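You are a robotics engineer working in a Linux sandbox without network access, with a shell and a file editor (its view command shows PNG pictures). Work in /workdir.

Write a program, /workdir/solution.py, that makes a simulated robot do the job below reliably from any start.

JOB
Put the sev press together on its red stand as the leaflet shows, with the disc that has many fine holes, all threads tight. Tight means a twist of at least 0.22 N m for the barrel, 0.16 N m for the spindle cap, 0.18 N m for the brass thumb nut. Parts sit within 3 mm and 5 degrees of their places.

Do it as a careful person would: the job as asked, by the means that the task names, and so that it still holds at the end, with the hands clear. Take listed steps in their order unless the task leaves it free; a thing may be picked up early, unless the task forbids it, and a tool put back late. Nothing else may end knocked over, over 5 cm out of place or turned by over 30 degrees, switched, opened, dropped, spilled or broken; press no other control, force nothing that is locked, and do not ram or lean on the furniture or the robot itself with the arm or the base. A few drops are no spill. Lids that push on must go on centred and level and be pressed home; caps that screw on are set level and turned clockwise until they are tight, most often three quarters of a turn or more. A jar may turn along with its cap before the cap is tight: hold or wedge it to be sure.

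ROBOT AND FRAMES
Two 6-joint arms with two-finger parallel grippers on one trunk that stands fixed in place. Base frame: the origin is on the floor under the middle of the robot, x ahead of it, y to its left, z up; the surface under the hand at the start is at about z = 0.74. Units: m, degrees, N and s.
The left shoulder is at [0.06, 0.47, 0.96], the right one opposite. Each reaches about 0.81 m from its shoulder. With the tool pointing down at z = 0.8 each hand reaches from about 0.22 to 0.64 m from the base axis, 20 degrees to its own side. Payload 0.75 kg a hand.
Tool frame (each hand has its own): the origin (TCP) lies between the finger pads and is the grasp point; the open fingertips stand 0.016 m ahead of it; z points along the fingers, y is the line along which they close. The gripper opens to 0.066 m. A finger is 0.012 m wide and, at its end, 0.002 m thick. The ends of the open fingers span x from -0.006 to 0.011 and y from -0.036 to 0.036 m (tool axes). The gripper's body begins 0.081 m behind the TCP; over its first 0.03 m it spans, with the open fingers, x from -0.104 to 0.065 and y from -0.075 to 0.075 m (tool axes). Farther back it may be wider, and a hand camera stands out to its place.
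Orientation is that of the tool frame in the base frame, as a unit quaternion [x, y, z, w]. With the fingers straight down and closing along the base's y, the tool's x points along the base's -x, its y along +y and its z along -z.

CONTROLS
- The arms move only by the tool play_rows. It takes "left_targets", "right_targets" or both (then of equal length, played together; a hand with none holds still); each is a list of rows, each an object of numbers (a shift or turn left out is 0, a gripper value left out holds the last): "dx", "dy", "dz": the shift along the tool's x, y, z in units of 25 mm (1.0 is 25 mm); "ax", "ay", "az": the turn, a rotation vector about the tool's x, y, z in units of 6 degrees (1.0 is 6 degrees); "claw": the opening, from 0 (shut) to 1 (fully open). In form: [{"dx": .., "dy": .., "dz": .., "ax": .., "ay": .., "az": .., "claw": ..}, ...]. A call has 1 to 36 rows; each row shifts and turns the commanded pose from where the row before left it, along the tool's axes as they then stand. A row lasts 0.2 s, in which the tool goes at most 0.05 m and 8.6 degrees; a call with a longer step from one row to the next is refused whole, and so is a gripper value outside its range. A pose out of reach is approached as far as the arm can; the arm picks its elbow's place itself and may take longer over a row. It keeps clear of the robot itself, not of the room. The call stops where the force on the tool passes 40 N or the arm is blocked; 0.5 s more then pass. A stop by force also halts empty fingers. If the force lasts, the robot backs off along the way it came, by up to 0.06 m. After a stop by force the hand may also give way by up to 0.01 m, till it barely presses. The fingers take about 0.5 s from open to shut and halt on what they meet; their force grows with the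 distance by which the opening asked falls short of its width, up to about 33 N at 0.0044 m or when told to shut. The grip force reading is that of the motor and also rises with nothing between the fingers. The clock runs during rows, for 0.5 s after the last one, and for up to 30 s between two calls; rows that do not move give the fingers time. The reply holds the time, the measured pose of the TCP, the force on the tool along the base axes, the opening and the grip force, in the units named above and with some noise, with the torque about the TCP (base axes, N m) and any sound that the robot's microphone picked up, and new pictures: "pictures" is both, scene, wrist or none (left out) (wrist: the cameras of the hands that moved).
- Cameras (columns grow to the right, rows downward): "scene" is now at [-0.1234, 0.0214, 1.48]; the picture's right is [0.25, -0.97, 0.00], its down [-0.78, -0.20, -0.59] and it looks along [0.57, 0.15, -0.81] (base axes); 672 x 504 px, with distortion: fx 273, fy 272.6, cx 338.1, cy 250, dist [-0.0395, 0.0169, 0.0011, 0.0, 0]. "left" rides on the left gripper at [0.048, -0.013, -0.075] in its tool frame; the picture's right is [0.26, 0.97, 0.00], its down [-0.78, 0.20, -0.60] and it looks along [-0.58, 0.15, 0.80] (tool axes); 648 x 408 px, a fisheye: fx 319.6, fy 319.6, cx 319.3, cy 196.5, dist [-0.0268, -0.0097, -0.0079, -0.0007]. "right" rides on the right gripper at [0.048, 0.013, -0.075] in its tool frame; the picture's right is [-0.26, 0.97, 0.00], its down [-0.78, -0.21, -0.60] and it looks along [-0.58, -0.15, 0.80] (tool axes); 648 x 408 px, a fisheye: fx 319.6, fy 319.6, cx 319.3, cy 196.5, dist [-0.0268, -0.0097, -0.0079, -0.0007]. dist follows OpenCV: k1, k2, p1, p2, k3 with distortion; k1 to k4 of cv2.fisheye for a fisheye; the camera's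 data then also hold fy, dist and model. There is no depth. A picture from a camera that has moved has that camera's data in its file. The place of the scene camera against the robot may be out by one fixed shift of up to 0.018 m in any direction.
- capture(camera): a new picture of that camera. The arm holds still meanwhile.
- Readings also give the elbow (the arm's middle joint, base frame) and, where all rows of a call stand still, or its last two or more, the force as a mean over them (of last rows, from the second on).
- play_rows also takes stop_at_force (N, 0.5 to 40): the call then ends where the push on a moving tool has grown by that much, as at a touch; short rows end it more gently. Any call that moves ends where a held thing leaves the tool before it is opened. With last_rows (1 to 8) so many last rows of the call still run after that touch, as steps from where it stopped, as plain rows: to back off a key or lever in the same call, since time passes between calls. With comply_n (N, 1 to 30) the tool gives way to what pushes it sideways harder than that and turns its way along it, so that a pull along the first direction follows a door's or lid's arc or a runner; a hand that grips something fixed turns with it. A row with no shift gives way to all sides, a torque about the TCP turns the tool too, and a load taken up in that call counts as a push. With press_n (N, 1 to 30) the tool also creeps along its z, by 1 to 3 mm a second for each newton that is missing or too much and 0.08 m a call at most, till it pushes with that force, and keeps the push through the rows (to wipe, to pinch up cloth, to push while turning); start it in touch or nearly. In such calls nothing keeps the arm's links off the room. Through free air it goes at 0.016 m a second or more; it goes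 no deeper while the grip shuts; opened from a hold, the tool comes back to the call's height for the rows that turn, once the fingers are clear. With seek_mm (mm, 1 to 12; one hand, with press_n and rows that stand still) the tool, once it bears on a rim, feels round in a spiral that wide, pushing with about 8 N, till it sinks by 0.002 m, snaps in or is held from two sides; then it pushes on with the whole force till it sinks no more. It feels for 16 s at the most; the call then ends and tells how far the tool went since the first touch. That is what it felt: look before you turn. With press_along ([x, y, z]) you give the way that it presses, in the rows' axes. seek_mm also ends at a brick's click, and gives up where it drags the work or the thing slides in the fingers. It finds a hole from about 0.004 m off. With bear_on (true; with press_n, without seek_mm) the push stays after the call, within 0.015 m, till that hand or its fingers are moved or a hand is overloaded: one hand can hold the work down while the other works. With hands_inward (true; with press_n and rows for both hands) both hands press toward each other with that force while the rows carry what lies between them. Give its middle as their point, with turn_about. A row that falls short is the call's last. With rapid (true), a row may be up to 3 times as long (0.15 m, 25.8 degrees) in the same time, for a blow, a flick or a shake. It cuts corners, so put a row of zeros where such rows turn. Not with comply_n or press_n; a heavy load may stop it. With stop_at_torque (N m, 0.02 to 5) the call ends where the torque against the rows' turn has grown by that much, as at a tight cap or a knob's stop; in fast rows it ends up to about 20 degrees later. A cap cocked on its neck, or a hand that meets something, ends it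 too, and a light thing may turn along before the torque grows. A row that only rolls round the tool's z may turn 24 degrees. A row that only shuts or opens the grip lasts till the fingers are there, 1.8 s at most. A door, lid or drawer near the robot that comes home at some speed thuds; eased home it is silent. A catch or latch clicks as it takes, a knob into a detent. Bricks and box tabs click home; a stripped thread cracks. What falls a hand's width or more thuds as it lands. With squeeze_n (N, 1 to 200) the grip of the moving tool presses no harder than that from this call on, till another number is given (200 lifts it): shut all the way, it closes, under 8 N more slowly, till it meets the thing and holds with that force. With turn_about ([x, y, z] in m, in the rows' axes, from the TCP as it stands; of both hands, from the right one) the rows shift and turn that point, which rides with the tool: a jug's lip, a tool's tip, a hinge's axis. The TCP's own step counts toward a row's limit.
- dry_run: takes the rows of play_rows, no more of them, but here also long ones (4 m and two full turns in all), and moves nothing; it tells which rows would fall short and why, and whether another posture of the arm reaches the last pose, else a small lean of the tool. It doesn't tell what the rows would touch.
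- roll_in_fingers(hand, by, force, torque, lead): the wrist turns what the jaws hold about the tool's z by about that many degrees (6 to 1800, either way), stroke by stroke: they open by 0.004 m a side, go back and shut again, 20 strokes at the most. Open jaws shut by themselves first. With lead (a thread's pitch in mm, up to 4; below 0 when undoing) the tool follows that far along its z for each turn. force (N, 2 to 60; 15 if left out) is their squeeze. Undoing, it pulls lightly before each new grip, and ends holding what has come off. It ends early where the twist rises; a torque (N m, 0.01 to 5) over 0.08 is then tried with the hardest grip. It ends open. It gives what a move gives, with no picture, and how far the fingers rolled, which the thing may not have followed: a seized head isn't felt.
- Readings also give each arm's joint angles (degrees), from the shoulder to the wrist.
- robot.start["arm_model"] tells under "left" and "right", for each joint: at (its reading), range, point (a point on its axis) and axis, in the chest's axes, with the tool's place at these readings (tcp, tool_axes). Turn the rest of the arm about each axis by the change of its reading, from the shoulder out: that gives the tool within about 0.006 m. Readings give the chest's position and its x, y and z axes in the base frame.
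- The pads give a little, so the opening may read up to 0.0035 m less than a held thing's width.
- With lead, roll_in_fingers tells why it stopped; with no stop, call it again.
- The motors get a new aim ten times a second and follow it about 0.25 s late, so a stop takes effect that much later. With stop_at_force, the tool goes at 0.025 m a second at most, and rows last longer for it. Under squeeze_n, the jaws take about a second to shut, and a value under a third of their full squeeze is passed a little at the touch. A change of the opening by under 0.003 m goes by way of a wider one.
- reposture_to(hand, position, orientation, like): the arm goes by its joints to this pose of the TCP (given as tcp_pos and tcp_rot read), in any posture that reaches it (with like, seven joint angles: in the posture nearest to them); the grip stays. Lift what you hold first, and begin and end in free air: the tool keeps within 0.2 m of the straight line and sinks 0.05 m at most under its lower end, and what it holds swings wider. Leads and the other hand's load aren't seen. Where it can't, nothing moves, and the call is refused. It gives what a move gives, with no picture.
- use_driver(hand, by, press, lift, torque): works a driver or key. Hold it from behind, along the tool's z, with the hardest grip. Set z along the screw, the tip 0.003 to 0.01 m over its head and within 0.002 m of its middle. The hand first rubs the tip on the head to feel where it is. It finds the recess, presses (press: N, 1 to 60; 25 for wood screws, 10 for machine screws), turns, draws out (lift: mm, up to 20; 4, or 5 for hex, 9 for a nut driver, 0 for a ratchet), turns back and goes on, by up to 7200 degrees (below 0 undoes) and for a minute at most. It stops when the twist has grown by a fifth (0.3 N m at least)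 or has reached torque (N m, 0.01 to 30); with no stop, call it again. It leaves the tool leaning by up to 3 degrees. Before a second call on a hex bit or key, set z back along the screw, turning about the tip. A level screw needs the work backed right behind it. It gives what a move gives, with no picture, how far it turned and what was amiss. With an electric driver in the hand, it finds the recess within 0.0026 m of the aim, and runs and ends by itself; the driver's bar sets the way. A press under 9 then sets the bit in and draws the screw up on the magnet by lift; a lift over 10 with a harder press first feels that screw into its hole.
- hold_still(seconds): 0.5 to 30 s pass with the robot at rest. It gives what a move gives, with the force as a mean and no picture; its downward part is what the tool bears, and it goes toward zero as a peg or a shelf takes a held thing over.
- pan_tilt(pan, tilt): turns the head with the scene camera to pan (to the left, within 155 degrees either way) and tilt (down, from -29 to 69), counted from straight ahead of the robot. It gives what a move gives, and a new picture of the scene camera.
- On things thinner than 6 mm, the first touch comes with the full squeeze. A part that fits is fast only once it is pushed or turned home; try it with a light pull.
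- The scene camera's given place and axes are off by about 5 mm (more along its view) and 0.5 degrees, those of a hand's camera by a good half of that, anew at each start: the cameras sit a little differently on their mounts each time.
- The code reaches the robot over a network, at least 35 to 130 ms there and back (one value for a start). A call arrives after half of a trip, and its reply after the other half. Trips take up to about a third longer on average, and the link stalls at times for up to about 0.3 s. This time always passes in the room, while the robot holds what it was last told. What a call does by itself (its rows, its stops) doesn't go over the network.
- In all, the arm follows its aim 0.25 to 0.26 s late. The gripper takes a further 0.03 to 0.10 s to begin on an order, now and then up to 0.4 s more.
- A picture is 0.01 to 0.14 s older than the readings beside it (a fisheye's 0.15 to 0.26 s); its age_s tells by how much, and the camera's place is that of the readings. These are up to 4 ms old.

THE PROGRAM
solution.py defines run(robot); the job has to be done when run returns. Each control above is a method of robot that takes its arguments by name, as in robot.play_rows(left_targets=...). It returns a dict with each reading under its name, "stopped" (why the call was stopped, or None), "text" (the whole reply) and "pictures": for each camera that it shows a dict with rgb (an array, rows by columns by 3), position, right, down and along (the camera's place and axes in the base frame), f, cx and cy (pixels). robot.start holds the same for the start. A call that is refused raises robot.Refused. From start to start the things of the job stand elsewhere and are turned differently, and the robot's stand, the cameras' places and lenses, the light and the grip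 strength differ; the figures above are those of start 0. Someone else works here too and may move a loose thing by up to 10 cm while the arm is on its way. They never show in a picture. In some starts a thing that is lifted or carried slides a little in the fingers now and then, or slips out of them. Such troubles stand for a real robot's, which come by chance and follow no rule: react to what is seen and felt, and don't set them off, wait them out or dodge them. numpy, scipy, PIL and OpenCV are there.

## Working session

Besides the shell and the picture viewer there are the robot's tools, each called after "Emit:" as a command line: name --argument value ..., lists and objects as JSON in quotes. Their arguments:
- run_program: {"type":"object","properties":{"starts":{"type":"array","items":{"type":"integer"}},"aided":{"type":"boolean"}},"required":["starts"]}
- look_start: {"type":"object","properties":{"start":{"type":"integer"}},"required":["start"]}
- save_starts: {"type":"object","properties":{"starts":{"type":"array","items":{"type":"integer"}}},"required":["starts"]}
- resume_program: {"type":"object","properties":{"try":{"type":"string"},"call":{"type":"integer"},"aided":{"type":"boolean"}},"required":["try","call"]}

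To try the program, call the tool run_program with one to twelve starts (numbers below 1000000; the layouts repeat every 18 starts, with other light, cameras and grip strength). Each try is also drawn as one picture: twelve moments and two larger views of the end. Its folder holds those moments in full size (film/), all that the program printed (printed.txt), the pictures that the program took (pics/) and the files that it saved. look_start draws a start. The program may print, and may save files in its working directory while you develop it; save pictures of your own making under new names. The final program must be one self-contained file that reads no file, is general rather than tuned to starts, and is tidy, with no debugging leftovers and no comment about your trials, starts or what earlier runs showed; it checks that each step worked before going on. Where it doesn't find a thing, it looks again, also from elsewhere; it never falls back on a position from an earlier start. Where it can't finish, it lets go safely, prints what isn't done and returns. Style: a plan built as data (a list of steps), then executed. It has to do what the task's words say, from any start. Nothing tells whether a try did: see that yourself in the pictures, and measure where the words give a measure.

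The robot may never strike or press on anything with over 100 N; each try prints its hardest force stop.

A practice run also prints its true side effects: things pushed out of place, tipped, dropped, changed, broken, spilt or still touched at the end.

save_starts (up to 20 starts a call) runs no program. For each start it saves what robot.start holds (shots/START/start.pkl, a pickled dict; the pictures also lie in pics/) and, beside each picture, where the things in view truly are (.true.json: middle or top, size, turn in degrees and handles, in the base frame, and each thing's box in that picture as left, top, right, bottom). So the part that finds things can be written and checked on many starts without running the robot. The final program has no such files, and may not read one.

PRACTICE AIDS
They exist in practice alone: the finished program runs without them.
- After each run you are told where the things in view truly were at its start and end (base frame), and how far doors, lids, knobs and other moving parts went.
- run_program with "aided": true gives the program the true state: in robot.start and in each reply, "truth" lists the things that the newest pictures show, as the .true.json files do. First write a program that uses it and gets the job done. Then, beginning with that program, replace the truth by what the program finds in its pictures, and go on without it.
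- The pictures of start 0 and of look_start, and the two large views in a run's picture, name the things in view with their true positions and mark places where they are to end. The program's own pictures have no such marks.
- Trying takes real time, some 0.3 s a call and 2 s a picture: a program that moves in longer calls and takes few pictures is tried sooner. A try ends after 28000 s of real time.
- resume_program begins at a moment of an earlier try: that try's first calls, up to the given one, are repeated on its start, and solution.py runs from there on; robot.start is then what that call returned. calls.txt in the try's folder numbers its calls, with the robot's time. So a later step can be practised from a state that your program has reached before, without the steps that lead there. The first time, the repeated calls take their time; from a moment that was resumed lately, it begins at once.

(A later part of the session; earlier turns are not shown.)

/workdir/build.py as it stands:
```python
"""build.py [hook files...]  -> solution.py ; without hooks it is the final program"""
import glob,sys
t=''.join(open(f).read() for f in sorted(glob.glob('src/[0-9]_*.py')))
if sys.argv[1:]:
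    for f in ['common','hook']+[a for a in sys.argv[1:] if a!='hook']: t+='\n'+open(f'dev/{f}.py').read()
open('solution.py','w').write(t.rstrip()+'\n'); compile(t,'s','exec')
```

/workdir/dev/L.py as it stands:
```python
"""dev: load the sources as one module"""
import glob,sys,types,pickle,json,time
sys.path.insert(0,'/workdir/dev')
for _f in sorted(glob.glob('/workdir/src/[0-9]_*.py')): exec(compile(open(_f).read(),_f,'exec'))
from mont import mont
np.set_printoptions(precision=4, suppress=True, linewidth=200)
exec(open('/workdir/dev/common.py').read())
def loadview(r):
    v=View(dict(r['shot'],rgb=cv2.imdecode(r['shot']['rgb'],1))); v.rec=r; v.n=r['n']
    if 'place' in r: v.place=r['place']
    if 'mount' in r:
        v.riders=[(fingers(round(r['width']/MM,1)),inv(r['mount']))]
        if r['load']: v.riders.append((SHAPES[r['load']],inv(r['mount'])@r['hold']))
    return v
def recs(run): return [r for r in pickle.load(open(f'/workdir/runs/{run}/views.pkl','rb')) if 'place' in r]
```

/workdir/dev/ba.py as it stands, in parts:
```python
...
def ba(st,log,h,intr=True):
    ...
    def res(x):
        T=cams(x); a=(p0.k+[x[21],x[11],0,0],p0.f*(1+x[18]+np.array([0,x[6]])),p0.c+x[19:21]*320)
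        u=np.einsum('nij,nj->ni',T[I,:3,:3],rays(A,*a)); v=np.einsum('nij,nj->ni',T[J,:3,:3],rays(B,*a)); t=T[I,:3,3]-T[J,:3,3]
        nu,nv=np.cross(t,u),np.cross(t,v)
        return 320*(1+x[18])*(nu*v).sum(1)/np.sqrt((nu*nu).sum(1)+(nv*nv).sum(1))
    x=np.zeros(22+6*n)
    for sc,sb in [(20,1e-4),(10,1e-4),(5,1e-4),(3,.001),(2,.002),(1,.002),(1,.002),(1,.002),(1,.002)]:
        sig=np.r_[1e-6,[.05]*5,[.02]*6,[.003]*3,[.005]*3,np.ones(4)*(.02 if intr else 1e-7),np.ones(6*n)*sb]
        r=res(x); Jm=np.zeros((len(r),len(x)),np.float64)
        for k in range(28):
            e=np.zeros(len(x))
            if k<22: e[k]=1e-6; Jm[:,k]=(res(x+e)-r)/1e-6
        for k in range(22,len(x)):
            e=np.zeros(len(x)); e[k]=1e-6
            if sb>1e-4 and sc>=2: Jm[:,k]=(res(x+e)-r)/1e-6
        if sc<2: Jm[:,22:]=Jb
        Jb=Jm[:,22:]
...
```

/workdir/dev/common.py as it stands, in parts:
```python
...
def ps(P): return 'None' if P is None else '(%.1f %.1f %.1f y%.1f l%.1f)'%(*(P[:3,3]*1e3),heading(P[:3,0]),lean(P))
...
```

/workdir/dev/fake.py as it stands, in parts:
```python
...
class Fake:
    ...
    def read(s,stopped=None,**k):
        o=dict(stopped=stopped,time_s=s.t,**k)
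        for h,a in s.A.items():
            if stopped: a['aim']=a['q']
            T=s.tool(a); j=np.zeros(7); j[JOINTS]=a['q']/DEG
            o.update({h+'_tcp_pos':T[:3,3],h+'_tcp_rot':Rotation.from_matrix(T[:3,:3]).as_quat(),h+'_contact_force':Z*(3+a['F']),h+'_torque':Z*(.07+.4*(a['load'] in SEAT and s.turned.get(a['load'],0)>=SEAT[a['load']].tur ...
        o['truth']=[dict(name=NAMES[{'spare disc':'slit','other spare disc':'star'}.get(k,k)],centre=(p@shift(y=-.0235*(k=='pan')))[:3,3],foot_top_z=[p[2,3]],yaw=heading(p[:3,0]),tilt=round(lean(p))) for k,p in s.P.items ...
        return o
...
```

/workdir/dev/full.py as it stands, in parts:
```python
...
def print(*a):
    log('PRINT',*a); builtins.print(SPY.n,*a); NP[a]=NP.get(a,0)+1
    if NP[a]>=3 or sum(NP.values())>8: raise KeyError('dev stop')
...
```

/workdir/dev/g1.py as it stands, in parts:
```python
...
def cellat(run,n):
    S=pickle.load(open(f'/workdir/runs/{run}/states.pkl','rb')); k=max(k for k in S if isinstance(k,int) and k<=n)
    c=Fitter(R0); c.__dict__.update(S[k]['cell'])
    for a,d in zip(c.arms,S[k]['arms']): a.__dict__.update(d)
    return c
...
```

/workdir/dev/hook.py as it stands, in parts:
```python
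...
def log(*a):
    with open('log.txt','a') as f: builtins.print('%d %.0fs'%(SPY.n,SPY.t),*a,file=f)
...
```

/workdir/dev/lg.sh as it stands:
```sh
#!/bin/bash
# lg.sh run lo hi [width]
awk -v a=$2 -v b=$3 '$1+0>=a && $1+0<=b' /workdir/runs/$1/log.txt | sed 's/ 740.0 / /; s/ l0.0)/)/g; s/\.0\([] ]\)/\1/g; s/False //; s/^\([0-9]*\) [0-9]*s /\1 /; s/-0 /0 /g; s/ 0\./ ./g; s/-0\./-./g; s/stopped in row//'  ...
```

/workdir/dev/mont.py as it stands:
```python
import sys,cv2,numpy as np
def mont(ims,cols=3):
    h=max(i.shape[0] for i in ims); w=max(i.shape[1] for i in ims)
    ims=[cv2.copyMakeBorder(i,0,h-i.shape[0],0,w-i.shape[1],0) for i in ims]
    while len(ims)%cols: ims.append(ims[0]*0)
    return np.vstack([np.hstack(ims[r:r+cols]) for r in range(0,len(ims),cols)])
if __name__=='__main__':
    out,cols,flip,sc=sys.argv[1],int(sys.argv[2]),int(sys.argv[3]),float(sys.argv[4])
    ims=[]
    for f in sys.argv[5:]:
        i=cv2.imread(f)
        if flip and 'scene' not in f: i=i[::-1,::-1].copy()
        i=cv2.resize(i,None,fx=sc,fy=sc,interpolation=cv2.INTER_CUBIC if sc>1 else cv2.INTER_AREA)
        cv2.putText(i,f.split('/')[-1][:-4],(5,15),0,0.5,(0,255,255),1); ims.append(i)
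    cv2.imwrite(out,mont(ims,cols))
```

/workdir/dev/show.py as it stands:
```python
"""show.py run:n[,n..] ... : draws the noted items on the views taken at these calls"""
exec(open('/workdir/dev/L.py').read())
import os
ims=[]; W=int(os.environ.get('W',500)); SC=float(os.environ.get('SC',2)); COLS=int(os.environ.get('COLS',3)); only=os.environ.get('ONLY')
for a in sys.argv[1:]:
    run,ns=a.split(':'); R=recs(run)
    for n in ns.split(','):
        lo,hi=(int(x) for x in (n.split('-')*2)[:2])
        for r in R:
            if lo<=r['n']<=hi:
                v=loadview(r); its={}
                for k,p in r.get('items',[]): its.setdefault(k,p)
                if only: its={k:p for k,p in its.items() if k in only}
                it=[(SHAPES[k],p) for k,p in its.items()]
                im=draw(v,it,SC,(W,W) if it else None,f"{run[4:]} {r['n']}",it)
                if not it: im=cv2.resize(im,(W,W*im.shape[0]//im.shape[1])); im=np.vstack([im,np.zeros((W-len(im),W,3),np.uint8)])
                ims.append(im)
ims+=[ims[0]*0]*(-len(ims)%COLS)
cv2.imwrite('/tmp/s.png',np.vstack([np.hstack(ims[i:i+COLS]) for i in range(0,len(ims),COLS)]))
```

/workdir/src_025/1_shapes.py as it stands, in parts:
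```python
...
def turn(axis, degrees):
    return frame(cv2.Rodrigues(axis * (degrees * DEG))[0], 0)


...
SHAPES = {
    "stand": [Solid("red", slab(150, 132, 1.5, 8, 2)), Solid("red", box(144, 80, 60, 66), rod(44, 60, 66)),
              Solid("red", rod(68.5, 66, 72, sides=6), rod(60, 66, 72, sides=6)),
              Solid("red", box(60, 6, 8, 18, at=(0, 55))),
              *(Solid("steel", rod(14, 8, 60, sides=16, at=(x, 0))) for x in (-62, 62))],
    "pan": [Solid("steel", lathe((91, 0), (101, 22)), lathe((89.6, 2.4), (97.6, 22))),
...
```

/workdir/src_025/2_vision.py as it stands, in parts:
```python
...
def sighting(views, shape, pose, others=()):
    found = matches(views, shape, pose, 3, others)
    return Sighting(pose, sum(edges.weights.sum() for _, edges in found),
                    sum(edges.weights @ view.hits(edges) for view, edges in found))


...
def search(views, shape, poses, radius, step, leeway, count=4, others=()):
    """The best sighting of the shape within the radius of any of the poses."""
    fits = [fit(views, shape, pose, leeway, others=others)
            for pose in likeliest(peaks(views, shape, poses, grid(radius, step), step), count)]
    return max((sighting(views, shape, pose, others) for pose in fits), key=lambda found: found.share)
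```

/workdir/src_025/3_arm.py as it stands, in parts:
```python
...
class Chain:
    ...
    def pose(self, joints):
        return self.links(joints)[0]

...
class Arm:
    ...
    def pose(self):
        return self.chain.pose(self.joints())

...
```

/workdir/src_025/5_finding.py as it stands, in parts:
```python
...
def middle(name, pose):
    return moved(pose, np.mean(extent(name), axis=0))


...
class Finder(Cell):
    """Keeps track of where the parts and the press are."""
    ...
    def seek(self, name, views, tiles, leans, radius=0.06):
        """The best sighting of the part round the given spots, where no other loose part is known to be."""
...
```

```bash
cd /workdir; ls runs/025_start112; tail -5 runs/025_start112/printed.txt | cut -c1-300
```

```text
calls.pkl
calls.txt
film
film.png
log.txt
pics
printed.txt
solution.py
states.pkl
views.pkl
145 Trouble: the pan doesn't sit right; trying again.
194 Trouble: the ring is no longer where it was; trying again.
1611 The sev press is put together.
```

```bash
cd /workdir; dev/lg.sh 025_start112 1080 1260 190 | grep -v "press " | head -50
```

```text
1083 twist 1767 (-.7 -1.4 228.6 y-36.4 l0.2) P 5.8 T -.16 true (0 0 228 y20 t0) (484 63 y-9.0)
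1084 twist 1827 (-1.3 -1.4 228.2 y-69.4 l0.2) P 8.7 T -.13 true (1 .2 228 y-13 t0) (484 63 y-9.0)
1091 twist 1860 (-.5 -1.1 228 y-35.6 l0.4) P 7.8 T -.18 true (0 0 227 y-70 t0) (484 63 y-9.0)
1092 twist 1920 (-.4 -.6 228.1 y-69 l0.4) P 7.2 T -.06 true (1.8 1.3 227 y-103 t1) (484 63 y-9.0)
1099 twist 1954 (-.5 -1.3 227.7 y-35.9 l0.1) P 6.9 T -.27 true (0 0 227 y-160 t0) (484 63 y-9.0)
1100 twist 2014 (-1 -1.2 227.7 y-68.9 l0.1) P 8.2 T -.16 true (1 .2 227 y167 t0) (484 63 y-9.0)
1107 twist 2047 (-.5 0 227.4 y-28.8 l0.1) P 5.9 T -.15 true (-.2 1 227 y117 t0) (484 63 y-9.0)
1114 MEASURE nut .70/42 (0.1 -.5 227.9 y-32.4) true (0 0 227 y117 t0)
1114 MARK nut
1118 MEASURE handle .71/143 (-.6 -.5 215.8 y131.8) true (0.2 -1 216 y132 t0)
1118 PICK left handle tilt (-20, 0) eff .81 open 35 (488.5 58.7 955.7 y123.7)
1125 advance left -1.5 [-1.3 -.1 -1.8 | .2 .7 -.3] P 5.2 
1134 CENTRED 168 -5:3 -4:5 -8:6 end 6 168
1138 MEASURE handle .71/146 (-.4 .1 215.6 y137.7) true (0 0 216 y138 t0)
1138 MARK handle
1146 twist 2100 (-.3 -.1 227 y14.3 l0.2) P -7.1 T -.06 true (0 0 227 y107 t0) (484 63 y-9.0)
1147 twist 2110 (-.4 .2 227.4 y4.1 l0.5) P -7.7 T -.13 true (-.2 1 227 y96 t0) (484 63 y-9.0)
1148 twist 2120 (0.2 -.6 227.1 y-5.9 l0.2) P -6.8 T -.22 true (0 0 227 y86 t0) (484 63 y-9.0)
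1149 twist 2130 (-.3 -.6 227.1 y-15.8 l0.1) P -6.2 T -.18 true (0 0 227 y76 t0) (484 63 y-9.0)
1150 twist 2140 (-.3 -.1 227.4 y-25.7 l0.2) P 6.9 T -.15 true (-.2 1 227 y66 t0) (484 63 y-9.0)
1151 twist 2150 (0 -.7 227.5 y-36 l0.2) P 7.2 T -.15 true (-.2 1 227 y56 t0) (484 63 y-9.0)
1152 twist 2160 (-.5 -.5 227.5 y-45.8 l0.4) P 6.7 T .00 true (-.2 1 227 y46 t0) (484 63 y-9.0)
1159 twist 2170 (-.3 -.2 226.8 y14 l0.2) P -7.4 T -.14 true (0 0 227 y37 t0) (484 63 y-9.0)
1160 twist 2180 (-.2 -.3 226.8 y4.4 l0.2) P -7.6 T -.09 true (0 0 227 y27 t0) (484 63 y-9.0)
1161 twist 2190 (-1 -.4 227 y-5.8 l0.3) P -7.3 T -.13 true (0 0 227 y21 t0) (484 63 y-9.0)
1162 twist 2200 (-.9 -.4 226.7 y-15.7 l0.2) P -6.3 T -.08 true (0 0 227 y12 t0) (484 63 y-9.0)
1163 twist 2210 (-.3 -.6 227.1 y-25.4 l0.3) P 7.3 T -.01 true (1 .2 227 y3 t0) (484 63 y-9.0)
1164 twist 2220 (-.3 -.7 227.3 y-35.5 l0.6) P 7.1 T .07 true (1 .2 227 y-5 t0) (484 63 y-9.0)
1165 twist 2230 (-.6 -1 227.4 y-45 l0.4) P 7.2 T .22 true (1 .2 227 y-12 t0) (484 63 y-9.0)
1170 WOUND nut 2230 .15 l40 g23 dw0.3 s-9 21:-54 15:-55 10:-55 5:-55 3:-55
1192 WOUND nut 2247 .25 l40 g23 dw0.8 s-9 -0:-55 -5:-55 -1:-55 -5:-55 2:-55 16:-56 25:-56 14:-56 26:-57 10:-57 11:-57 10:-57 10:-58
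1211 WOUND nut 2266 .07 l39 g23 dw-.4 s-9 -1:-58 -2:-58 7:-58 5:-58 1:-58 2:-58 15:-58 -1:-58 -7:-58 -9:-58 -10:-58
1212   stopped:  3 (left hand): the torque grew by the amount asked; the commanded pose is now the measured one
1212 twist 2284 True (-.7 .5 226.9 y-19.5 l0.7) P -.9 T -.07 true (-1.3 1.8 227 y-16 t1) (484 63 y-9.0)
1219 WOUND nut 2284 .03 l39 g23 dw0.1 s-9 3:-58 1:-58 7:-58 3:-59 -2:-59 -7:-59 -1:-59
1220 twist 2299 (0.4 -2.3 227.5 y-39.4 l0.2) P 7.7 T -.09 true (0 0 227 y-17 t0) (484 63 y-9.0)
1229 twist 2310 (-.6 -.4 227 y14.7 l0.4) P -5.9 T -.05 true (0 0 227 y-17 t0) (484 63 y-9.0)
1230 twist 2319 (-.1 -.3 227 y5.4 l0.3) P -7.1 T .06 true (0 0 227 y-17 t0) (484 63 y-9.0)
1231 twist 2329 (-.4 -.2 226.9 y-5 l0.1) P -7.3 T .00 true (0 0 227 y-17 t0) (484 63 y-9.0)
1232 twist 2339 (-.7 -.4 226.8 y-15.3 l0.2) P -7 T .02 true (0 0 227 y-17 t0) (484 63 y-9.0)
1233 twist 2349 (-.2 -.5 227.1 y-25.3 l0.2) P 7.7 T .04 true (0 0 227 y-18 t0) (484 63 y-9.0)
1234 twist 2359 (-.6 -.8 227.1 y-35.7 l0.2) P 7.1 T .01 true (0 0 227 y-18 t0) (484 63 y-9.0)
1235 twist 2370 (-.4 -.4 226.8 y-45.7) P 7.9 T -.03 true (1 .2 227 y-18 t0) (484 63 y-9.0)
1241 twist 2380 (-.7 -.6 226.9 y14.7 l0.2) P -8.6 T -.07 true (0 0 227 y-18 t0) (484 63 y-9.0)
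1242 twist 2389 (-.1 -.5 226.9 y5 l0.5) P -8.2 T .11 true (0 0 227 y-18 t0) (484 63 y-9.0)
1247 WOUND nut 2389 .07 l40 g23 dw0.1 s-9 13:-59 7:-59 2:-59 0:-60 -1:-60
1248 twist 2406 (-.2 -.5 227.2 y-12 l0.3) P -7.8 T -.08 true (0 0 227 y-19 t0) (484 63 y-9.0)
1249 twist 2416 (-.9 -.1 227.4 y-21.5 l0.4) P -8.2 T .17 true (-.2 1 227 y-19 t0) (484 63 y-9.0)
1254 WOUND nut 2416 .09 l40 g23 dw0 s-9 12:-60 7:-60 7:-60 9:-60 4:-61
```

```bash
cd /workdir; cat > /tmp/ev.py <<'E'
import re,glob,collections,numpy as np
D=collections.defaultdict(list)
for f in sorted(glob.glob('runs/02[0-5]_*/log.txt')):
    for l in open(f):
        m=re.search(r'seek (\w+) (\d+) (\d+) ([\d.]+)/(-?\d+) \((\S+) (\S+) (\S+) y\S+ l(\S+)\) true \((\S+) (\S+) (\S+) y\S+ t(\w+)\)',l)
        if m and m[3]=='1':
            p=np.array(m.groups()[5:8],float); t=np.array(m.groups()[9:12],float)
            tl=float(m[13]) if m[13]!='None' else 0
            ok=np.linalg.norm((p-t)[:2])<(14 if tl<20 else 40)
            D[m[1],ok].append((float(m[4]),int(m[5]),f[5:17].replace('_start','s').strip('/l')+':'+l.split()[0]))
for (n,ok),v in sorted(D.items()):
    if ok: print(n,'TRUE',len(v),'lowest ev',sorted(v,key=lambda x:x[1])[:5],'median',np.median([x[1] for x in v]))
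    else: print(n,'FALSE',len(v),'top share',sorted(v)[::-1][:5])
E
python3 /tmp/ev.py; grep -n "class Sighting" -A22 src/2_vision.py; grep -h "MEASURE piston" runs/02[0-5]_*/log.txt | cut -d' ' -f5- | sed 's/ y[-0-9.]*//g' | sort | awk 'NR<=16 || NR%6==0'
```

```text
barrel FALSE 1 top share [(0.8, 45, '025s118:238')]
barrel TRUE 55 lowest ev [(0.46, 7, '025s110:248'), (0.46, 8, '021s64:262'), (0.47, 9, '020s64:250'), (0.47, 10, '025s120:236'), (0.48, 11, '025s110:278')] median 23.0
cap TRUE 55 lowest ev [(0.45, 9, '021s71:467'), (0.66, 35, '024s97:546'), (0.63, 39, '024s93:547'), (0.67, 44, '020s55:479'), (0.66, 44, '021s84:553')] median 55.0
disc TRUE 27 lowest ev [(0.76, 31, '020s64:184'), (0.77, 33, '021s64:193'), (0.86, 40, '020s55:207'), (0.94, 46, '024s91:235'), (0.95, 47, '020s63:192')] median 48.0
handle FALSE 2 top share [(0.14, -49, '025s120:653'), (0.01, -71, '024s93:731')]
handle TRUE 70 lowest ev [(0.54, 18, '020s64:668'), (0.58, 20, '021s64:654'), (0.57, 21, '020s64:682'), (0.56, 21, '021s64:673'), (0.56, 24, '025s120:687')] median 67.5
nut FALSE 2 top share [(0.0, -19, '023s71:158'), (0.0, -25, '021s71:743')]
nut TRUE 50 lowest ev [(0.5, 6, '021s85:802'), (0.57, 9, '020s67:718'), (0.66, 10, '024s101:841'), (0.67, 12, '025s110:857'), (0.61, 14, '020s55:767')] median 18.0
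pan FALSE 2 top share [(0.22, -40, '024s103:130'), (0.2, -49, '025s103:95')]
pan TRUE 44 lowest ev [(0.57, 44, '024s97:97'), (0.59, 53, '024s97:124'), (0.61, 54, '024s97:152'), (0.62, 59, '020s63:69'), (0.63, 61, '021s55:109')] median 82.0
piston FALSE 14 top share [(0.8, 37, '025s118:415'), (0.69, 4, '025s118:515'), (0.62, 7, '025s118:480'), (0.48, 8, '025s118:533'), (0.46, 1, '025s118:672')]
piston TRUE 52 lowest ev [(0.62, 17, '025s118:498'), (0.71, 20, '021s71:390'), (0.66, 20, '025s118:676'), (0.75, 24, '025s125:369'), (0.71, 25, '025s120:399')] median 35.5
ring FALSE 1 top share [(0.14, -60, '021s71:129')]
ring TRUE 33 lowest ev [(0.7, 67, '025s120:119'), (0.65, 69, '021s71:134'), (0.75, 75, '025s112:191'), (0.68, 76, '020s55:165'), (0.68, 77, '020s63:148')] median 89.0
237:class Sighting:
238-    """A pose of a shape, the length of outline that should show, and the length that does."""
239-    pose: np.ndarray
240-    due: float = 0.0
241-    seen: float = 0.0
242-
243-    @property
244-    def share(self):
245-        return self.seen / (self.due + 2)
246-
247-    @property
248-    def evidence(self):
249-        return self.seen - 0.4 * self.due
250-
251-
252-def sighting(views, shape, pose, others=()):
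253-    found = matches(views, shape, pose, 3, others)
254-    return Sighting(pose, sum(edges.weights.sum() for _, edges in found),
255-                    sum(edges.weights @ view.hits(edges) for view, edges in found))
256-
257-
258-def best_turn(views, shape, key, pose, yaws, others=()):
259-    """The pose turned about its own axis so that one solid of the shape, the key, shows best."""
0.26/12 (0.2 -0.6 72.0 l0.0) true (-48.1 8.0 66.0 t180)
0.31/11 (0.0 -1.2 72.0 l0.0) true (-48.1 8.0 66.0 t180)
0.34/12 (1.1 -0.5 72.0 l0.0) true (-48.1 8.0 66.0 t180)
0.39/15 (-1.3 -2.9 74.0 l4.0) true (-48.1 8.0 66.0 t180)
0.48/15 (-0.5 -3.0 74.4 l4.5) true (-48.1 8.0 66.0 t180)
0.81/11 (-0.4 -0.1 71.9 l0.0) true (-1.0 -0.0 72.0 t0)
0.82/11 (-0.1 -0.5 71.9 l0.0) true (1.0 0.1 72.0 t0)
0.82/11 (0.0 -0.8 71.9 l0.0) true (0.0 0.0 72.0 t0)
0.83/10 (-0.1 -0.2 71.9 l0.0) true (0.0 0.0 72.0 t0)
0.83/10 (-0.1 0.3 72.0 l0.0) true (-1.0 -0.2 72.0 t0)
0.83/10 (-0.2 -0.4 71.9 l0.0) true (-1.0 -0.2 72.0 t0)
0.83/10 (-0.4 -0.7 72.0 l0.0) true (0.0 0.0 72.0 t0)
0.83/10 (0.1 -0.0 71.9 l0.0) true (0.0 -0.0 72.0 t0)
0.84/10 (-0.2 0.0 72.0 l0.0) true (0.0 0.0 72.0 t0)
0.84/10 (-0.3 0.1 72.0 l0.0) true (0.0 0.0 72.0 t0)
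0.84/10 (-0.7 0.0 71.9 l0.0) true (-1.1 0.9 72.0 t0)
0.84/11 (0.0 0.3 72.0 l0.0) true (0.0 0.0 72.0 t0)
0.85/11 (-0.4 -0.4 71.9 l0.0) true (-0.0 0.0 72.0 t0)
0.86/12 (0.2 -0.4 72.0 l0.0) true (0.0 0.0 72.0 t0)
```

```bash
cd /workdir; cat > /tmp/ev2.py <<'E'
import re,glob,collections,numpy as np
D=collections.defaultdict(list)
Z=dict(pan=8,ring=66,disc=70,barrel=72,piston=72,cap=149,handle=216,nut=227)
for f in sorted(glob.glob('runs/01[7-9]_*/log.txt')+glob.glob('runs/02[0-5]_*/log.txt')):
    for l in open(f):
        m=re.search(r'MEASURE (\w+) ([\d.]+)/(-?\d+) \((\S+) (\S+) (\S+) y\S+ l(\S+)\) true \((\S+) (\S+) (\S+) y\S+ t(\w+)\)',l)
        if m:
            t=np.array(m.groups()[7:10],float)
            ok=np.linalg.norm(t-(0,0,Z[m[1]]))<8
            D[m[1],ok].append((float(m[2]),int(m[3]),f[5:17].replace('_start','s').strip('/l')+':'+l.split()[0]))
for (n,ok),v in sorted(D.items()):
    if ok: print(n,'TRUE',len(v),'lowest',sorted(v)[:4],'median',np.median([x[0] for x in v]))
    else: print(n,'FALSE',len(v),'top share',sorted(v)[::-1][:4])
E
python3 /tmp/ev2.py; grep -h PRINT runs/02[0-5]_*/log.txt | cut -d' ' -f4- | sed 's/stopped in row [0-9]*//; s/; the commanded.*//; s/; trying again.//' | sort | uniq -c | sort -rn | cut -c1-150
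```

```text
barrel TRUE 36 lowest [(0.53, 94, '020s64:381'), (0.53, 95, '025s110:428'), (0.57, 96, '021s64:386'), (0.58, 94, '024s101:404')] median 0.665
cap TRUE 35 lowest [(0.7, 167, '024s97:682'), (0.71, 162, '018s38:730'), (0.71, 163, '025s120:613'), (0.72, 161, '025s110:707')] median 0.75
disc FALSE 5 top share [(0.71, 44, '019s3:173'), (0.69, 44, '019s5:145'), (0.69, 44, '019s16:183'), (0.67, 44, '019s14:143')]
disc TRUE 42 lowest [(0.53, 20, '018s38:221'), (0.58, 19, '017s52:222'), (0.62, 21, '018s48:192'), (0.63, 21, '018s52:216')] median 0.795
handle TRUE 84 lowest [(0.57, 132, '024s101:1081'), (0.62, 167, '025s120:973'), (0.64, 157, '025s120:977'), (0.64, 165, '025s110:1053')] median 0.765
nut TRUE 46 lowest [(0.63, 40, '025s120:1035'), (0.64, 42, '020s62:1089'), (0.66, 39, '018s38:1185'), (0.67, 38, '024s93:1039')] median 0.74
pan FALSE 2 top share [(0.53, 180, '021s85:143'), (0.43, 140, '021s85:157')]
pan TRUE 108 lowest [(0.46, 237, '025s103:144'), (0.47, 90, '025s103:1071'), (0.47, 108, '020s63:1106'), (0.47, 254, '021s64:146')] median 0.64
piston FALSE 5 top share [(0.48, 15, '025s118:511'), (0.39, 15, '025s118:476'), (0.34, 12, '025s118:668'), (0.31, 11, '025s118:490')]
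piston TRUE 35 lowest [(0.81, 10, '018s47:627'), (0.81, 11, '025s112:564'), (0.81, 12, '017s42:361'), (0.82, 11, '018s40:563')] median 0.84
ring TRUE 45 lowest [(0.59, 210, '021s64:189'), (0.61, 233, '019s6:102'), (0.63, 209, '020s64:180'), (0.65, 208, '020s63:188')] median 0.72
     23 The sev press is put together.
     10 Trouble: the pan doesn't sit right
      8 Trouble: the left arm was stopped on its way:  (left hand): the held thing left the tool
      6 Trouble: the fingers met something before they were round the handle
      4 Trouble: the pan has slid in the fingers
      3 Trouble: the pan slipped out of the fingers
      3 Trouble: the nut lies where no hand can move it from
      3 Trouble: the handle slipped out of the fingers
      3 Trouble: the handle is no longer where it was
      3 Trouble: the fingers missed the pan
      3 Trouble: the barrel slipped out of the fingers
      3 Trouble: a part lies where no hand can move it from
      2 Trouble: the ring is no longer where it was
      2 Trouble: the right arm was stopped on its way:  (right hand): the held thing left the tool
      2 Trouble: the piston slipped out of the fingers
      2 Trouble: the piston lies where no hand can move it from
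      2 Trouble: the piston is not to be found
      2 Trouble: the piston is no longer where it was
      2 Trouble: the nut slipped out of the fingers
      2 Trouble: the nut sits askew in the fingers
      2 Trouble: the left arm was stopped on its way:  (left hand): the force on the tool passed its limit at 40 N (the readings are from after the st
      2 Trouble: the handle sits askew in the fingers
      1 Trouble: the pan sits askew in the fingers
      1 Trouble: the pan is no longer where it was
      1 Trouble: the handle lies where no hand can move it from
      1 Trouble: the handle doesn't sit right
      1 Trouble: the handle doesn't go in
      1 Trouble: the cap slid far in the fingers
      1 Trouble: the barrel doesn't go in
```

```bash
cd /workdir; dev/lg.sh 025_start125 68 100 170 | head -24; echo; dev/lg.sh 025_start120 760 800 170 | head -24
```

```text
69 seek pan 2 1 .77/77 (207.2 -58.2 7.2 y-98.5) true (209.6 -58.5 4 y86 t0)
69 PICK left pan tilt (0, 0) eff .12 open 32 (490.8 407.8 746.9 y-5.9)
71 confirm pan .55 [0.6 -.3 -.6 | 0 0 -1.2]
73 confirm pan .50 [0 .3 -.2 | 0 0 -5.7]
80 advance left 2.1 [1.7 -.6 2.1 | -.4 -.6 -.1] P 4.9 
85 PRINT Trouble: the fingers missed the pan; trying again.
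92 press 2 .80/454 [0.4 .2 0 | 0 0 .1] true (444 196 y92.0)
96 seek pan 2 1 .69/80 (209.1 -58.7 7.2 y86.6) true (209.6 -58.5 4 y86 t0)
96 PICK left pan tilt (0, 0) eff .10 open 32 (491.1 409.9 746.9 y179.3)
98 confirm pan .63 [1.2 0 -.3 | 0 0 -.7]
100 confirm pan .55 [-.1 -.5 -.1 | 0 0 -0]

761 confirm nut .51 [1.1 -.4 -.7 | 0 0 -.6]
770 advance left 2.2 [-.4 -.1 2.2 | .2 -.1 .1] P 5.1 
776 PRINT Trouble: the nut sits askew in the fingers; trying again.
776 LAY left nut (525 285 y-1.5)
783 advance left 1.1 [1.4 -.3 1.1 | -.1 -.4 .3] P 8.7 (-228.6 88.4 -1 y76 t6)
786 advance left 0 [0 0 0 | 0 0 0] P -7.5 
792 press 2 .62/573 [0.2 .2 0 | 0 0 -0] true (427 60 y-95.0)
796 seek nut 2 1 .86/31 (-226.4 92.1 .2 y92.3) true (-227.5 87.5 0 y76 t0)
796 PICK left nut tilt (-20, 0) eff .20 open 40 (533.9 279.4 740.1 y-1.9)
798 confirm nut .77 [0 -.2 .1 | 0 0 -.2]
800 confirm nut .58 [1.4 -.1 -.4 | 0 0 -.2]
```

```bash
cd /workdir; export OPENBLAS_NUM_THREADS=1; python3 build.py; W=430 COLS=3 python3 dev/show.py 025_start125:66-73 025_start120:776 2>&1 | tail -2
```

```text
(no output)
```

View /tmp/s.png

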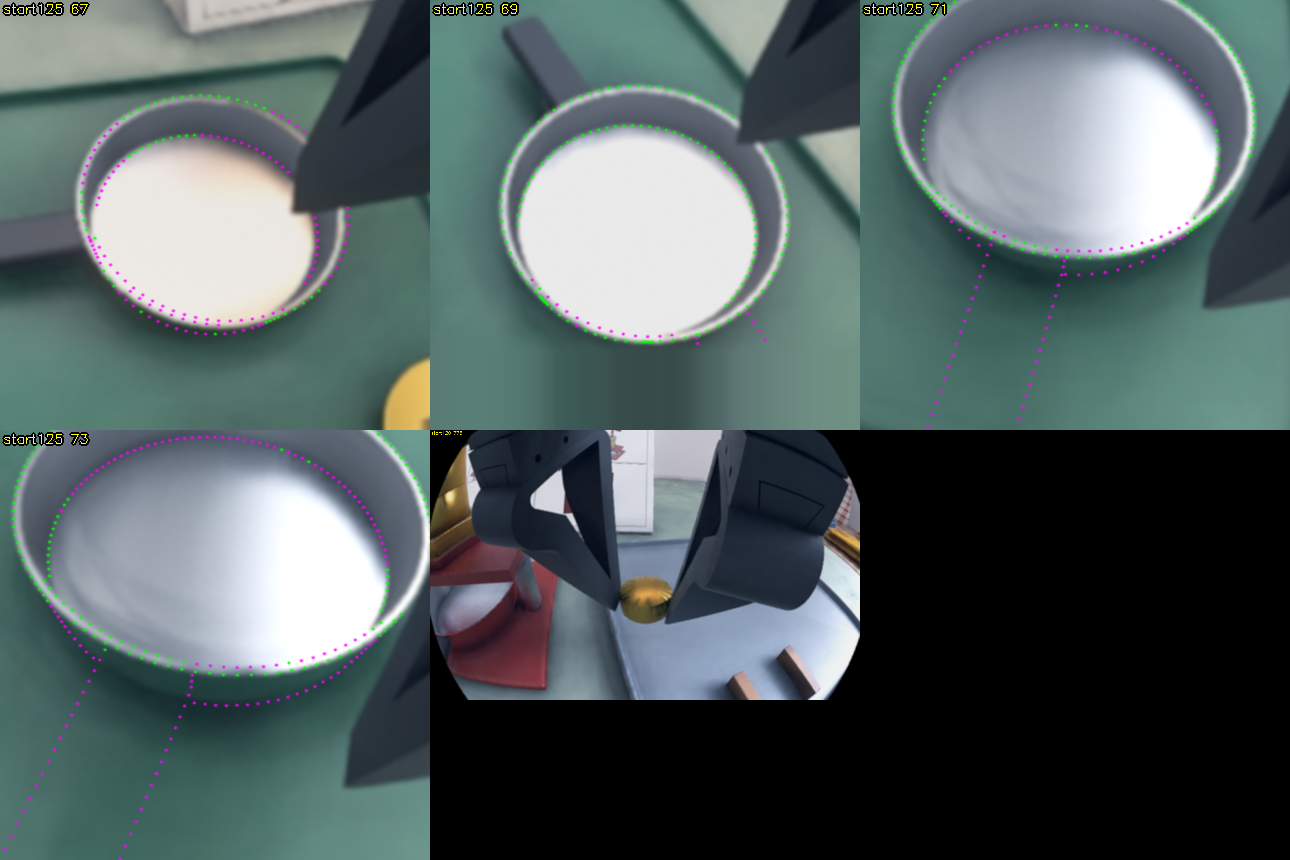

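```bash
cd /workdir; sed -n 95,291p src/2_vision.py; cat dev/g1.py
```

```text
        points, pieces = moved(pose, local), pieces @ pose[:3, :3].T
        distance = norm(points - eye, axis=1)
        across = np.cross(points - eye, pieces)
        across *= (distance / self.focal[0] / norm(across, axis=1))[:, None]
        scene = [(shape, pose), *others]
        scene += [(rider, self.place @ at) for rider, at in self.riders if rider is not shape and not alone]
        probes = np.vstack([points + pixels * across for pixels in (0, -0.15, 0.15, -4, 4)])
        depth, stuff = (result.reshape(5, -1) for result in cast(scene, eye, probes))
        pixels = self.project(points)
        tangents = self.project(points + pieces / 2) - self.project(points - pieces / 2)
        lengths = norm(tangents, axis=1) + 1e-9
        normals = tangents[:, ::-1] * (1, -1) / lengths[:, None]
        normals *= np.sign(((self.project(points + across) - pixels) * normals).sum(1))[:, None]
        border, ledge = stuff[1] != stuff[2], np.abs(depth[1] - depth[2]) > 12 * MM
        shown = (depth[0] > distance - 0.4 * MM) & self.valid(pixels) & (stuff != "unseen").all(0)
        if shape[0].stuff == "finger":
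            shown &= border
        else:
            crease = (stuff[3] == stuff[4]) & (np.abs(depth[3] - depth[4]) < 20 * MM)
            shown &= (stuff != "finger").all(0) & (border | crease | ledge)
        if shown.sum() < 8:
            return None
        mirrors = ~sharp & (stuff[1:3] == "brass").any(0)  # a polished flank takes the colour of what is behind it
        weights = np.minimum(lengths / gap, 1) * np.where(border & ~mirrors, 1, np.where(ledge & ~mirrors, 0.6, 0.3))
        return Outline(local[shown], pixels[shown], normals[shown], stuff[1:3, shown], stuff[3:, shown], weights[shown])

    def match(self, outline, reach):
        """Looks up to reach pixels across the outline for the edges of the picture."""
        steps = np.arange(-reach - 3, reach + 3.01, 0.5)
        line = outline.pixels[:, None] + steps[:, None] * outline.normals[:, None]
        along = outline.normals[:, None, ::-1] * (1.5, -1.5)
        colour = sum(sample(self.rgb, line + side * along) for side in (-1, 0, 1)) / 3
        valid = self.valid(line)
        slope = norm(colour[:, 8:-4] - colour[:, 4:-8], axis=2) / 2 * (valid[:, 12:] & valid[:, :-12])
        agreement, known = np.zeros_like(slope), np.zeros((len(slope), 1))
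        for stuff, share in looks(colour).items():
            rises = outline.rises(stuff)[:, None]
            agreement += rises * (share[:, 12:] - share[:, :-12])
            known += np.abs(rises)
        agreement = np.where(known > 0, np.clip(2 * agreement / np.maximum(known, 1), 0.1, 1), 0.5)
        peak = np.pad((slope[:, 1:-1] >= slope[:, :-2]) & (slope[:, 1:-1] > slope[:, 2:]), ((0, 0), (1, 1)))
        merit = peak * agreement * slope / (slope + 12) * np.exp(-0.5 * (steps[6:-6] / reach) ** 2)
        each, best = np.arange(len(slope)), np.clip(merit.argmax(1), 1, slope.shape[1] - 2)
        before, top, after = (slope[each, best + k] for k in (-1, 0, 1))
        fine = np.clip((before - after) / np.minimum(2 * (before - 2 * top + after), -1e-6), -0.5, 0.5)
        outline.misses = steps[6 + best] + fine / 2
        outline.strengths = merit[each, best] * (top > 2)
        return outline

    def hits(self, outline):
        """For each matched point, from 0 to 1: it lies on an edge, with the right colours on both sides."""
        colour = sample(self.rgb, np.stack([outline.pixels + side * outline.normals for side in (-4, 4)]))
        like = looks(colour)
        brass = np.max([2 * like["brass"], 0.6 * like["dark"], colour.max(2) > self.white], 0)
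        right = np.select([outline.flanks == stuff for stuff in ("brass", "dark", "wood", "red")],
                          [brass, 1.4 - 2 * like["green"], 1, 1], 1.5 - 1.5 * like["brass"]).clip(0, 1).prod(0)
        return right * ramp(-np.abs(outline.misses), -2, -0.8) * ramp(outline.strengths, 0.03, 0.15)

    def errors(self, outline, pose):
        """Pixels by which the shape, at this pose, lies off the edges that were matched."""
        return ((self.project(moved(pose, outline.points)) - outline.pixels) * outline.normals).sum(1) - outline.misses

    def free(self):
        """Mask of the pixels that show the room rather than the hand or its load."""
        mask = self.valid(np.dstack(np.indices(self.rgb.shape[:2])[::-1])).astype(np.float32)
        for shape, at in self.riders:
            for solid in shape:
                rim = self.project(moved(self.place @ at, solid.edges(inv(at)[:3, 3], 10 * MM)[0]))
                cv2.fillConvexPoly(mask, cv2.convexHull(rim.astype(np.int32)), 0)
        return cv2.erode(mask, np.ones((5, 5)))

    def cues(self, size):
        """Maps, size pixels to a cell, of what is free, of the edges' direction and of where each colour begins."""
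        if size not in self.maps:
            dx, dy = (cv2.Sobel(self.rgb, -1, *order, scale=0.125) for order in ((1, 0), (0, 1)))
            xx, yy, xy = (dx * dx).sum(2), (dy * dy).sum(2), (dx * dy).sum(2)
            energy = xx + yy + max(25, 10 * np.median(xx + yy))
            shares, free = looks(self.rgb), self.free()
            pairs = {"edge": [(xx - yy) / energy / 3, 2 * xy / energy / 3]}
            for stuff in COLOURS:
                pairs[stuff] = [cv2.Sobel(shares[stuff], -1, *order, scale=0.125) for order in ((1, 0), (0, 1))]
            gain = free[..., None] * (2.5 * (size ** 2 + 2) ** 0.5)
            maps = {"free": free, **{name: np.dstack(pair) * gain for name, pair in pairs.items()}}
            self.maps[size] = {name: cv2.GaussianBlur(layer, (0, 0), size)[::size, ::size].copy()
                               for name, layer in maps.items()}
        return self.maps[size]

    def scan(self, shape, pose, shifts, step):
        """How well the shape suits the picture at many shifts, which lie step apart, and how much of it shows."""
        outline = self.outline(shape, pose, alone=True)
        if not outline:
            return np.zeros((2, len(shifts)))
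        size = 2 if step * self.focal[0] < 6 * norm(pose[:3, 3] - self.place[:3, 3]) else 4
        total = np.cumsum(outline.weights / ((outline.normals @ outline.normals.T) ** 4 @ outline.weights))
        some = np.searchsorted(total, (np.arange(50) + 0.5) / 50 * total[-1])
        cells = self.project(moved(pose, outline.points[some]) + shifts[:, None]) / size
        x, y = outline.normals[some].T
        wanted = {"edge": np.c_[x * x - y * y, 2 * x * y]}
        wanted.update({stuff: np.c_[x, y] * outline.rises(stuff)[some, None] for stuff in COLOURS})
        merit = sum(np.einsum("spc,pc->s", sample(self.cues(size)[name], cells), cue)
                    for name, cue in wanted.items() if cue.any())
        return np.array([merit / len(some), sample(self.cues(size)["free"], cells).mean(1)])

    def sight(self, points):
        """How well the view shows the points: 0 if not at all, and the more the nearer they are."""
        free = sample(self.cues(4)["free"], self.project(points) / 4)
        return np.mean(free * ramp(-norm(points - self.place[:3, 3], axis=1), -0.6, -0.1))


def solve(errors, weights, guess, slack, tolerance):
    """Robust least squares; the unknowns are drawn toward zero as their slack tells."""
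    for _ in range(4):
        error = errors(guess)
        slopes = np.stack([(errors(guess + 1e-6 * unit) - error) / 1e-6 for unit in np.eye(len(guess))], 1)
        trust = weights / (1 + (error / tolerance) ** 2) ** 2
        stiffness = slopes.T @ (slopes * trust[:, None]) + np.diag(slack ** -2.0)
        guess = guess - np.linalg.solve(stiffness, slopes.T @ (trust * error) + guess / slack ** 2)
    return guess


def slack(level_mm, height_mm, tilt, yaw):
    return np.array([level_mm * MM, level_mm * MM, height_mm * MM, tilt * DEG, tilt * DEG, yaw * DEG])


def matches(views, shape, pose, reach, others=()):
    outlines = [(view, view.outline(shape, pose, others)) for view in views]
    return [(view, view.match(outline, reach)) for view, outline in outlines if outline]


def fit(views, shape, pose, leeway, reaches=(8, 5, 3, 2), others=()):
    """The pose near the given one at which the shape lies best on the pictures' edges."""
    step = np.zeros(6)
    for reach in reaches:
        found = matches(views, shape, nudged(pose, step), reach, others)
        if found:
            step = solve(lambda x: np.concatenate([view.errors(edges, nudged(pose, x)) for view, edges in found]),
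                         np.concatenate([edges.weights * edges.strengths for _, edges in found]),
                         step, leeway, max(1, reach / 3))
    return nudged(pose, step)


@dataclass
class Sighting:
    """A pose of a shape, the length of outline that should show, and the length that does."""
    pose: np.ndarray
    due: float = 0.0
    seen: float = 0.0

    @property
    def share(self):
        return self.seen / (self.due + 2)

    @property
    def evidence(self):
        return self.seen - 0.4 * self.due


def sighting(views, shape, pose, others=()):
    found = matches(views, shape, pose, 3, others)
    return Sighting(pose, sum(edges.weights.sum() for _, edges in found),
                    sum(edges.weights @ view.hits(edges) for view, edges in found))


def best_turn(views, shape, key, pose, yaws, others=()):
    """The pose turned about its own axis so that one solid of the shape, the key, shows best."""
    rest = shape[:key] + shape[key + 1:]
    return max((pose @ turn(Z, yaw) for yaw in yaws),
               key=lambda turned: sighting(views, [shape[key]], turned, [(rest, turned), *others]).share)


def grid(radius, step):
    side = np.arange(-round(radius / step), round(radius / step) + 1) * step
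    return np.array(list(product(side, side, [0])))


def peaks(views, shape, poses, shifts, step):
    """Each pose at the shift that suits the pictures best, with its merit."""
    for pose in poses:
        merit, shown = sum(view.scan(shape, pose, shifts, step) for view in views)
        merit = merit / (shown + 0.7)
        yield merit.max(), shift(*shifts[merit.argmax()]) @ pose


def likeliest(rated, count):
    """The best poses of those rated, no two of them alike."""
    chosen = []
    for _, pose in sorted(rated, key=lambda peak: -peak[0]):
        if len(chosen) < count and all(np.abs(between(pose, other) / slack(6, 3, 18, 18)).max() > 1 for other in chosen):
            chosen.append(pose)
    return chosen


def search(views, shape, poses, radius, step, leeway, count=4, others=()):
    """The best sighting of the shape within the radius of any of the poses."""
    fits = [fit(views, shape, pose, leeway, others=others)
            for pose in likeliest(peaks(views, shape, poses, grid(radius, step), step), count)]
    return max((sighting(views, shape, pose, others) for pose in fits), key=lambda found: found.share)
"""re-run close seeks offline"""
exec(open('/workdir/dev/mock.py').read().split("if __name__")[0]) if 0 else exec(open('/workdir/dev/L.py').read())
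class R0: start=pickle.load(open('/workdir/shots/0/start.pkl','rb'))
def cellat(run,n):
    S=pickle.load(open(f'/workdir/runs/{run}/states.pkl','rb')); k=max(k for k in S if isinstance(k,int) and k<=n)
    c=Fitter(R0); c.__dict__.update(S[k]['cell'])
    for a,d in zip(c.arms,S[k]['arms']): a.__dict__.update(d)
    return c
def lines(run,key): return [l.split() for l in open(f'/workdir/runs/{run}/log.txt') if key in l]
RUNS=sorted(d.split('/')[-2] for d in glob.glob('/workdir/runs/0*/states.pkl') if d.split('/')[-2]>='014')
```

```bash
cd /workdir; export OPENBLAS_NUM_THREADS=1; grep -n "def recs" -A14 dev/L.py dev/common.py | cut -c1-200 | head -30; cat > /tmp/p1.py <<'E'
exec(open('/workdir/dev/g1.py').read())
run='025_start125'; c=cellat(run,69)
R=recs(run); print(type(R), list(R)[:3] if isinstance(R,dict) else R[0].keys())
E
python3 /tmp/p1.py
```

```text
dev/L.py:15:def recs(run): return [r for r in pickle.load(open(f'/workdir/runs/{run}/views.pkl','rb')) if 'place' in r]
<class 'list'> dict_keys(['shot', 'n', 'truth', 'place', 'side'])
```

```bash
cd /workdir; export OPENBLAS_NUM_THREADS=1; cat dev/L.py | cut -c1-220; 
```

```text
"""dev: load the sources as one module"""
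import glob,sys,types,pickle,json,time
sys.path.insert(0,'/workdir/dev')
for _f in sorted(glob.glob('/workdir/src/[0-9]_*.py')): exec(compile(open(_f).read(),_f,'exec'))
from mont import mont
np.set_printoptions(precision=4, suppress=True, linewidth=200)
exec(open('/workdir/dev/common.py').read())
def loadview(r):
    v=View(dict(r['shot'],rgb=cv2.imdecode(r['shot']['rgb'],1))); v.rec=r; v.n=r['n']
    if 'place' in r: v.place=r['place']
    if 'mount' in r:
        v.riders=[(fingers(round(r['width']/MM,1)),inv(r['mount']))]
        if r['load']: v.riders.append((SHAPES[r['load']],inv(r['mount'])@r['hold']))
    return v
def recs(run): return [r for r in pickle.load(open(f'/workdir/runs/{run}/views.pkl','rb')) if 'place' in r]
```

```bash
cd /workdir; export OPENBLAS_NUM_THREADS=1; cat > /tmp/p1.py <<'E'
exec(open('/workdir/dev/g1.py').read())
run='025_start125'; c=cellat(run,69)
V=[loadview(r) for r in recs(run) if r['n'] in (67,69)]
_a=Finder.appraise
def ap(s,name,views,pose):
    r=_a(s,name,views,pose); print('appraise',ps(pose),'->',ps(r.pose),'%.2f %.0f'%(r.share,r.evidence)); return r
Finder.appraise=ap
_w=with_handle
def with_handle(views,pose,within=180):
    r=_w(views,pose,within)
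    sh=SHAPES['pan']
    L=[(lambda s:(round(s.share,2),round(s.due),y))(sighting(views,sh[1:],pose@turn(Z,y),[(sh[:1],pose)])) for y in range(-180,180)]
    print(' WH',ps(pose),ps(r),sorted(L)[::-1][:6]); return r
print(ps(c.places['pan']))
r=c.seek('pan',V,[middle('pan',c.places['pan'])],(0,),0.03); print(ps(r.pose),r.share)
E
python3 /tmp/p1.py | sed 's/np.float64//g'
```

```text
(490.9 409.7 746.0 y179.3 l2.1)
appraise (490.9 409.5 744.0 y180.0 l0.0) -> (491.5 410.1 742.6 y178.0 l0.0) 0.62 57
appraise (491.2 409.3 744.0 y-75.0 l0.0) -> (491.4 410.0 742.6 y-76.1 l0.0) 0.54 35
appraise (492.2 408.2 744.0 y90.0 l0.0) -> (491.1 408.0 746.5 y90.6 l0.0) 0.68 64
appraise (491.6 408.9 744.0 y135.0 l0.0) -> (491.1 408.0 746.5 y136.6 l0.0) 0.59 49
appraise (491.2 409.5 744.0 y-105.0 l0.0) -> (491.6 410.1 742.7 y-104.6 l0.0) 0.56 38
appraise (490.9 409.7 746.0 y179.3 l2.1) -> (491.6 408.4 745.8 y178.9 l2.1) 0.67 72
 WH (491.1 408.0 746.5 y90.6 l0.0) (491.1 408.0 746.5 y-3.4 l0.0) [((0.28), 11, -94), ((0.26), 70, 88), ((0.26), 11, -96), ((0.26), 11, -98), ((0.25), 11, -100), ((0.25), 11, -101)]
appraise (491.1 408.0 746.5 y-3.4 l0.0) -> (490.8 407.8 746.9 y-5.9 l0.0) 0.77 77
 WH (491.6 408.4 745.8 y178.9 l2.1) (491.6 408.4 745.8 y-3.1 l2.1) [((0.27), 12, 179), ((0.27), 10, 174), ((0.26), 71, 0), ((0.26), 11, 176), ((0.26), 10, 173), ((0.26), 10, 172)]
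appraise (491.6 408.4 745.8 y-3.1 l2.1) -> (491.6 408.4 745.7 y-7.9 l2.1) 0.75 71
appraise (490.7 408.9 745.1 y-10.9 l5.6) -> (490.8 409.2 744.4 y-15.3 l5.6) 0.63 49
appraise (492.5 410.3 742.3 y1.1 l2.7) -> (492.6 410.5 741.9 y4.5 l2.7) 0.70 62
appraise (492.4 410.4 742.2 y-5.6 l2.9) -> (492.6 410.6 741.8 y-1.8 l2.9) 0.71 64
appraise (490.6 408.9 745.1 y-15.0 l5.7) -> (490.7 409.1 744.6 y-17.7 l5.7) 0.64 53
appraise (492.2 410.3 742.3 y-0.4 l2.2) -> (492.3 410.4 742.1 y1.4 l2.2) 0.71 66
appraise (492.4 410.4 742.1 y-6.5 l2.7) -> (492.5 410.6 741.8 y-2.1 l2.7) 0.67 59
(490.8 407.8 746.9 y-5.9 l0.0) 0.7698983326709933
```

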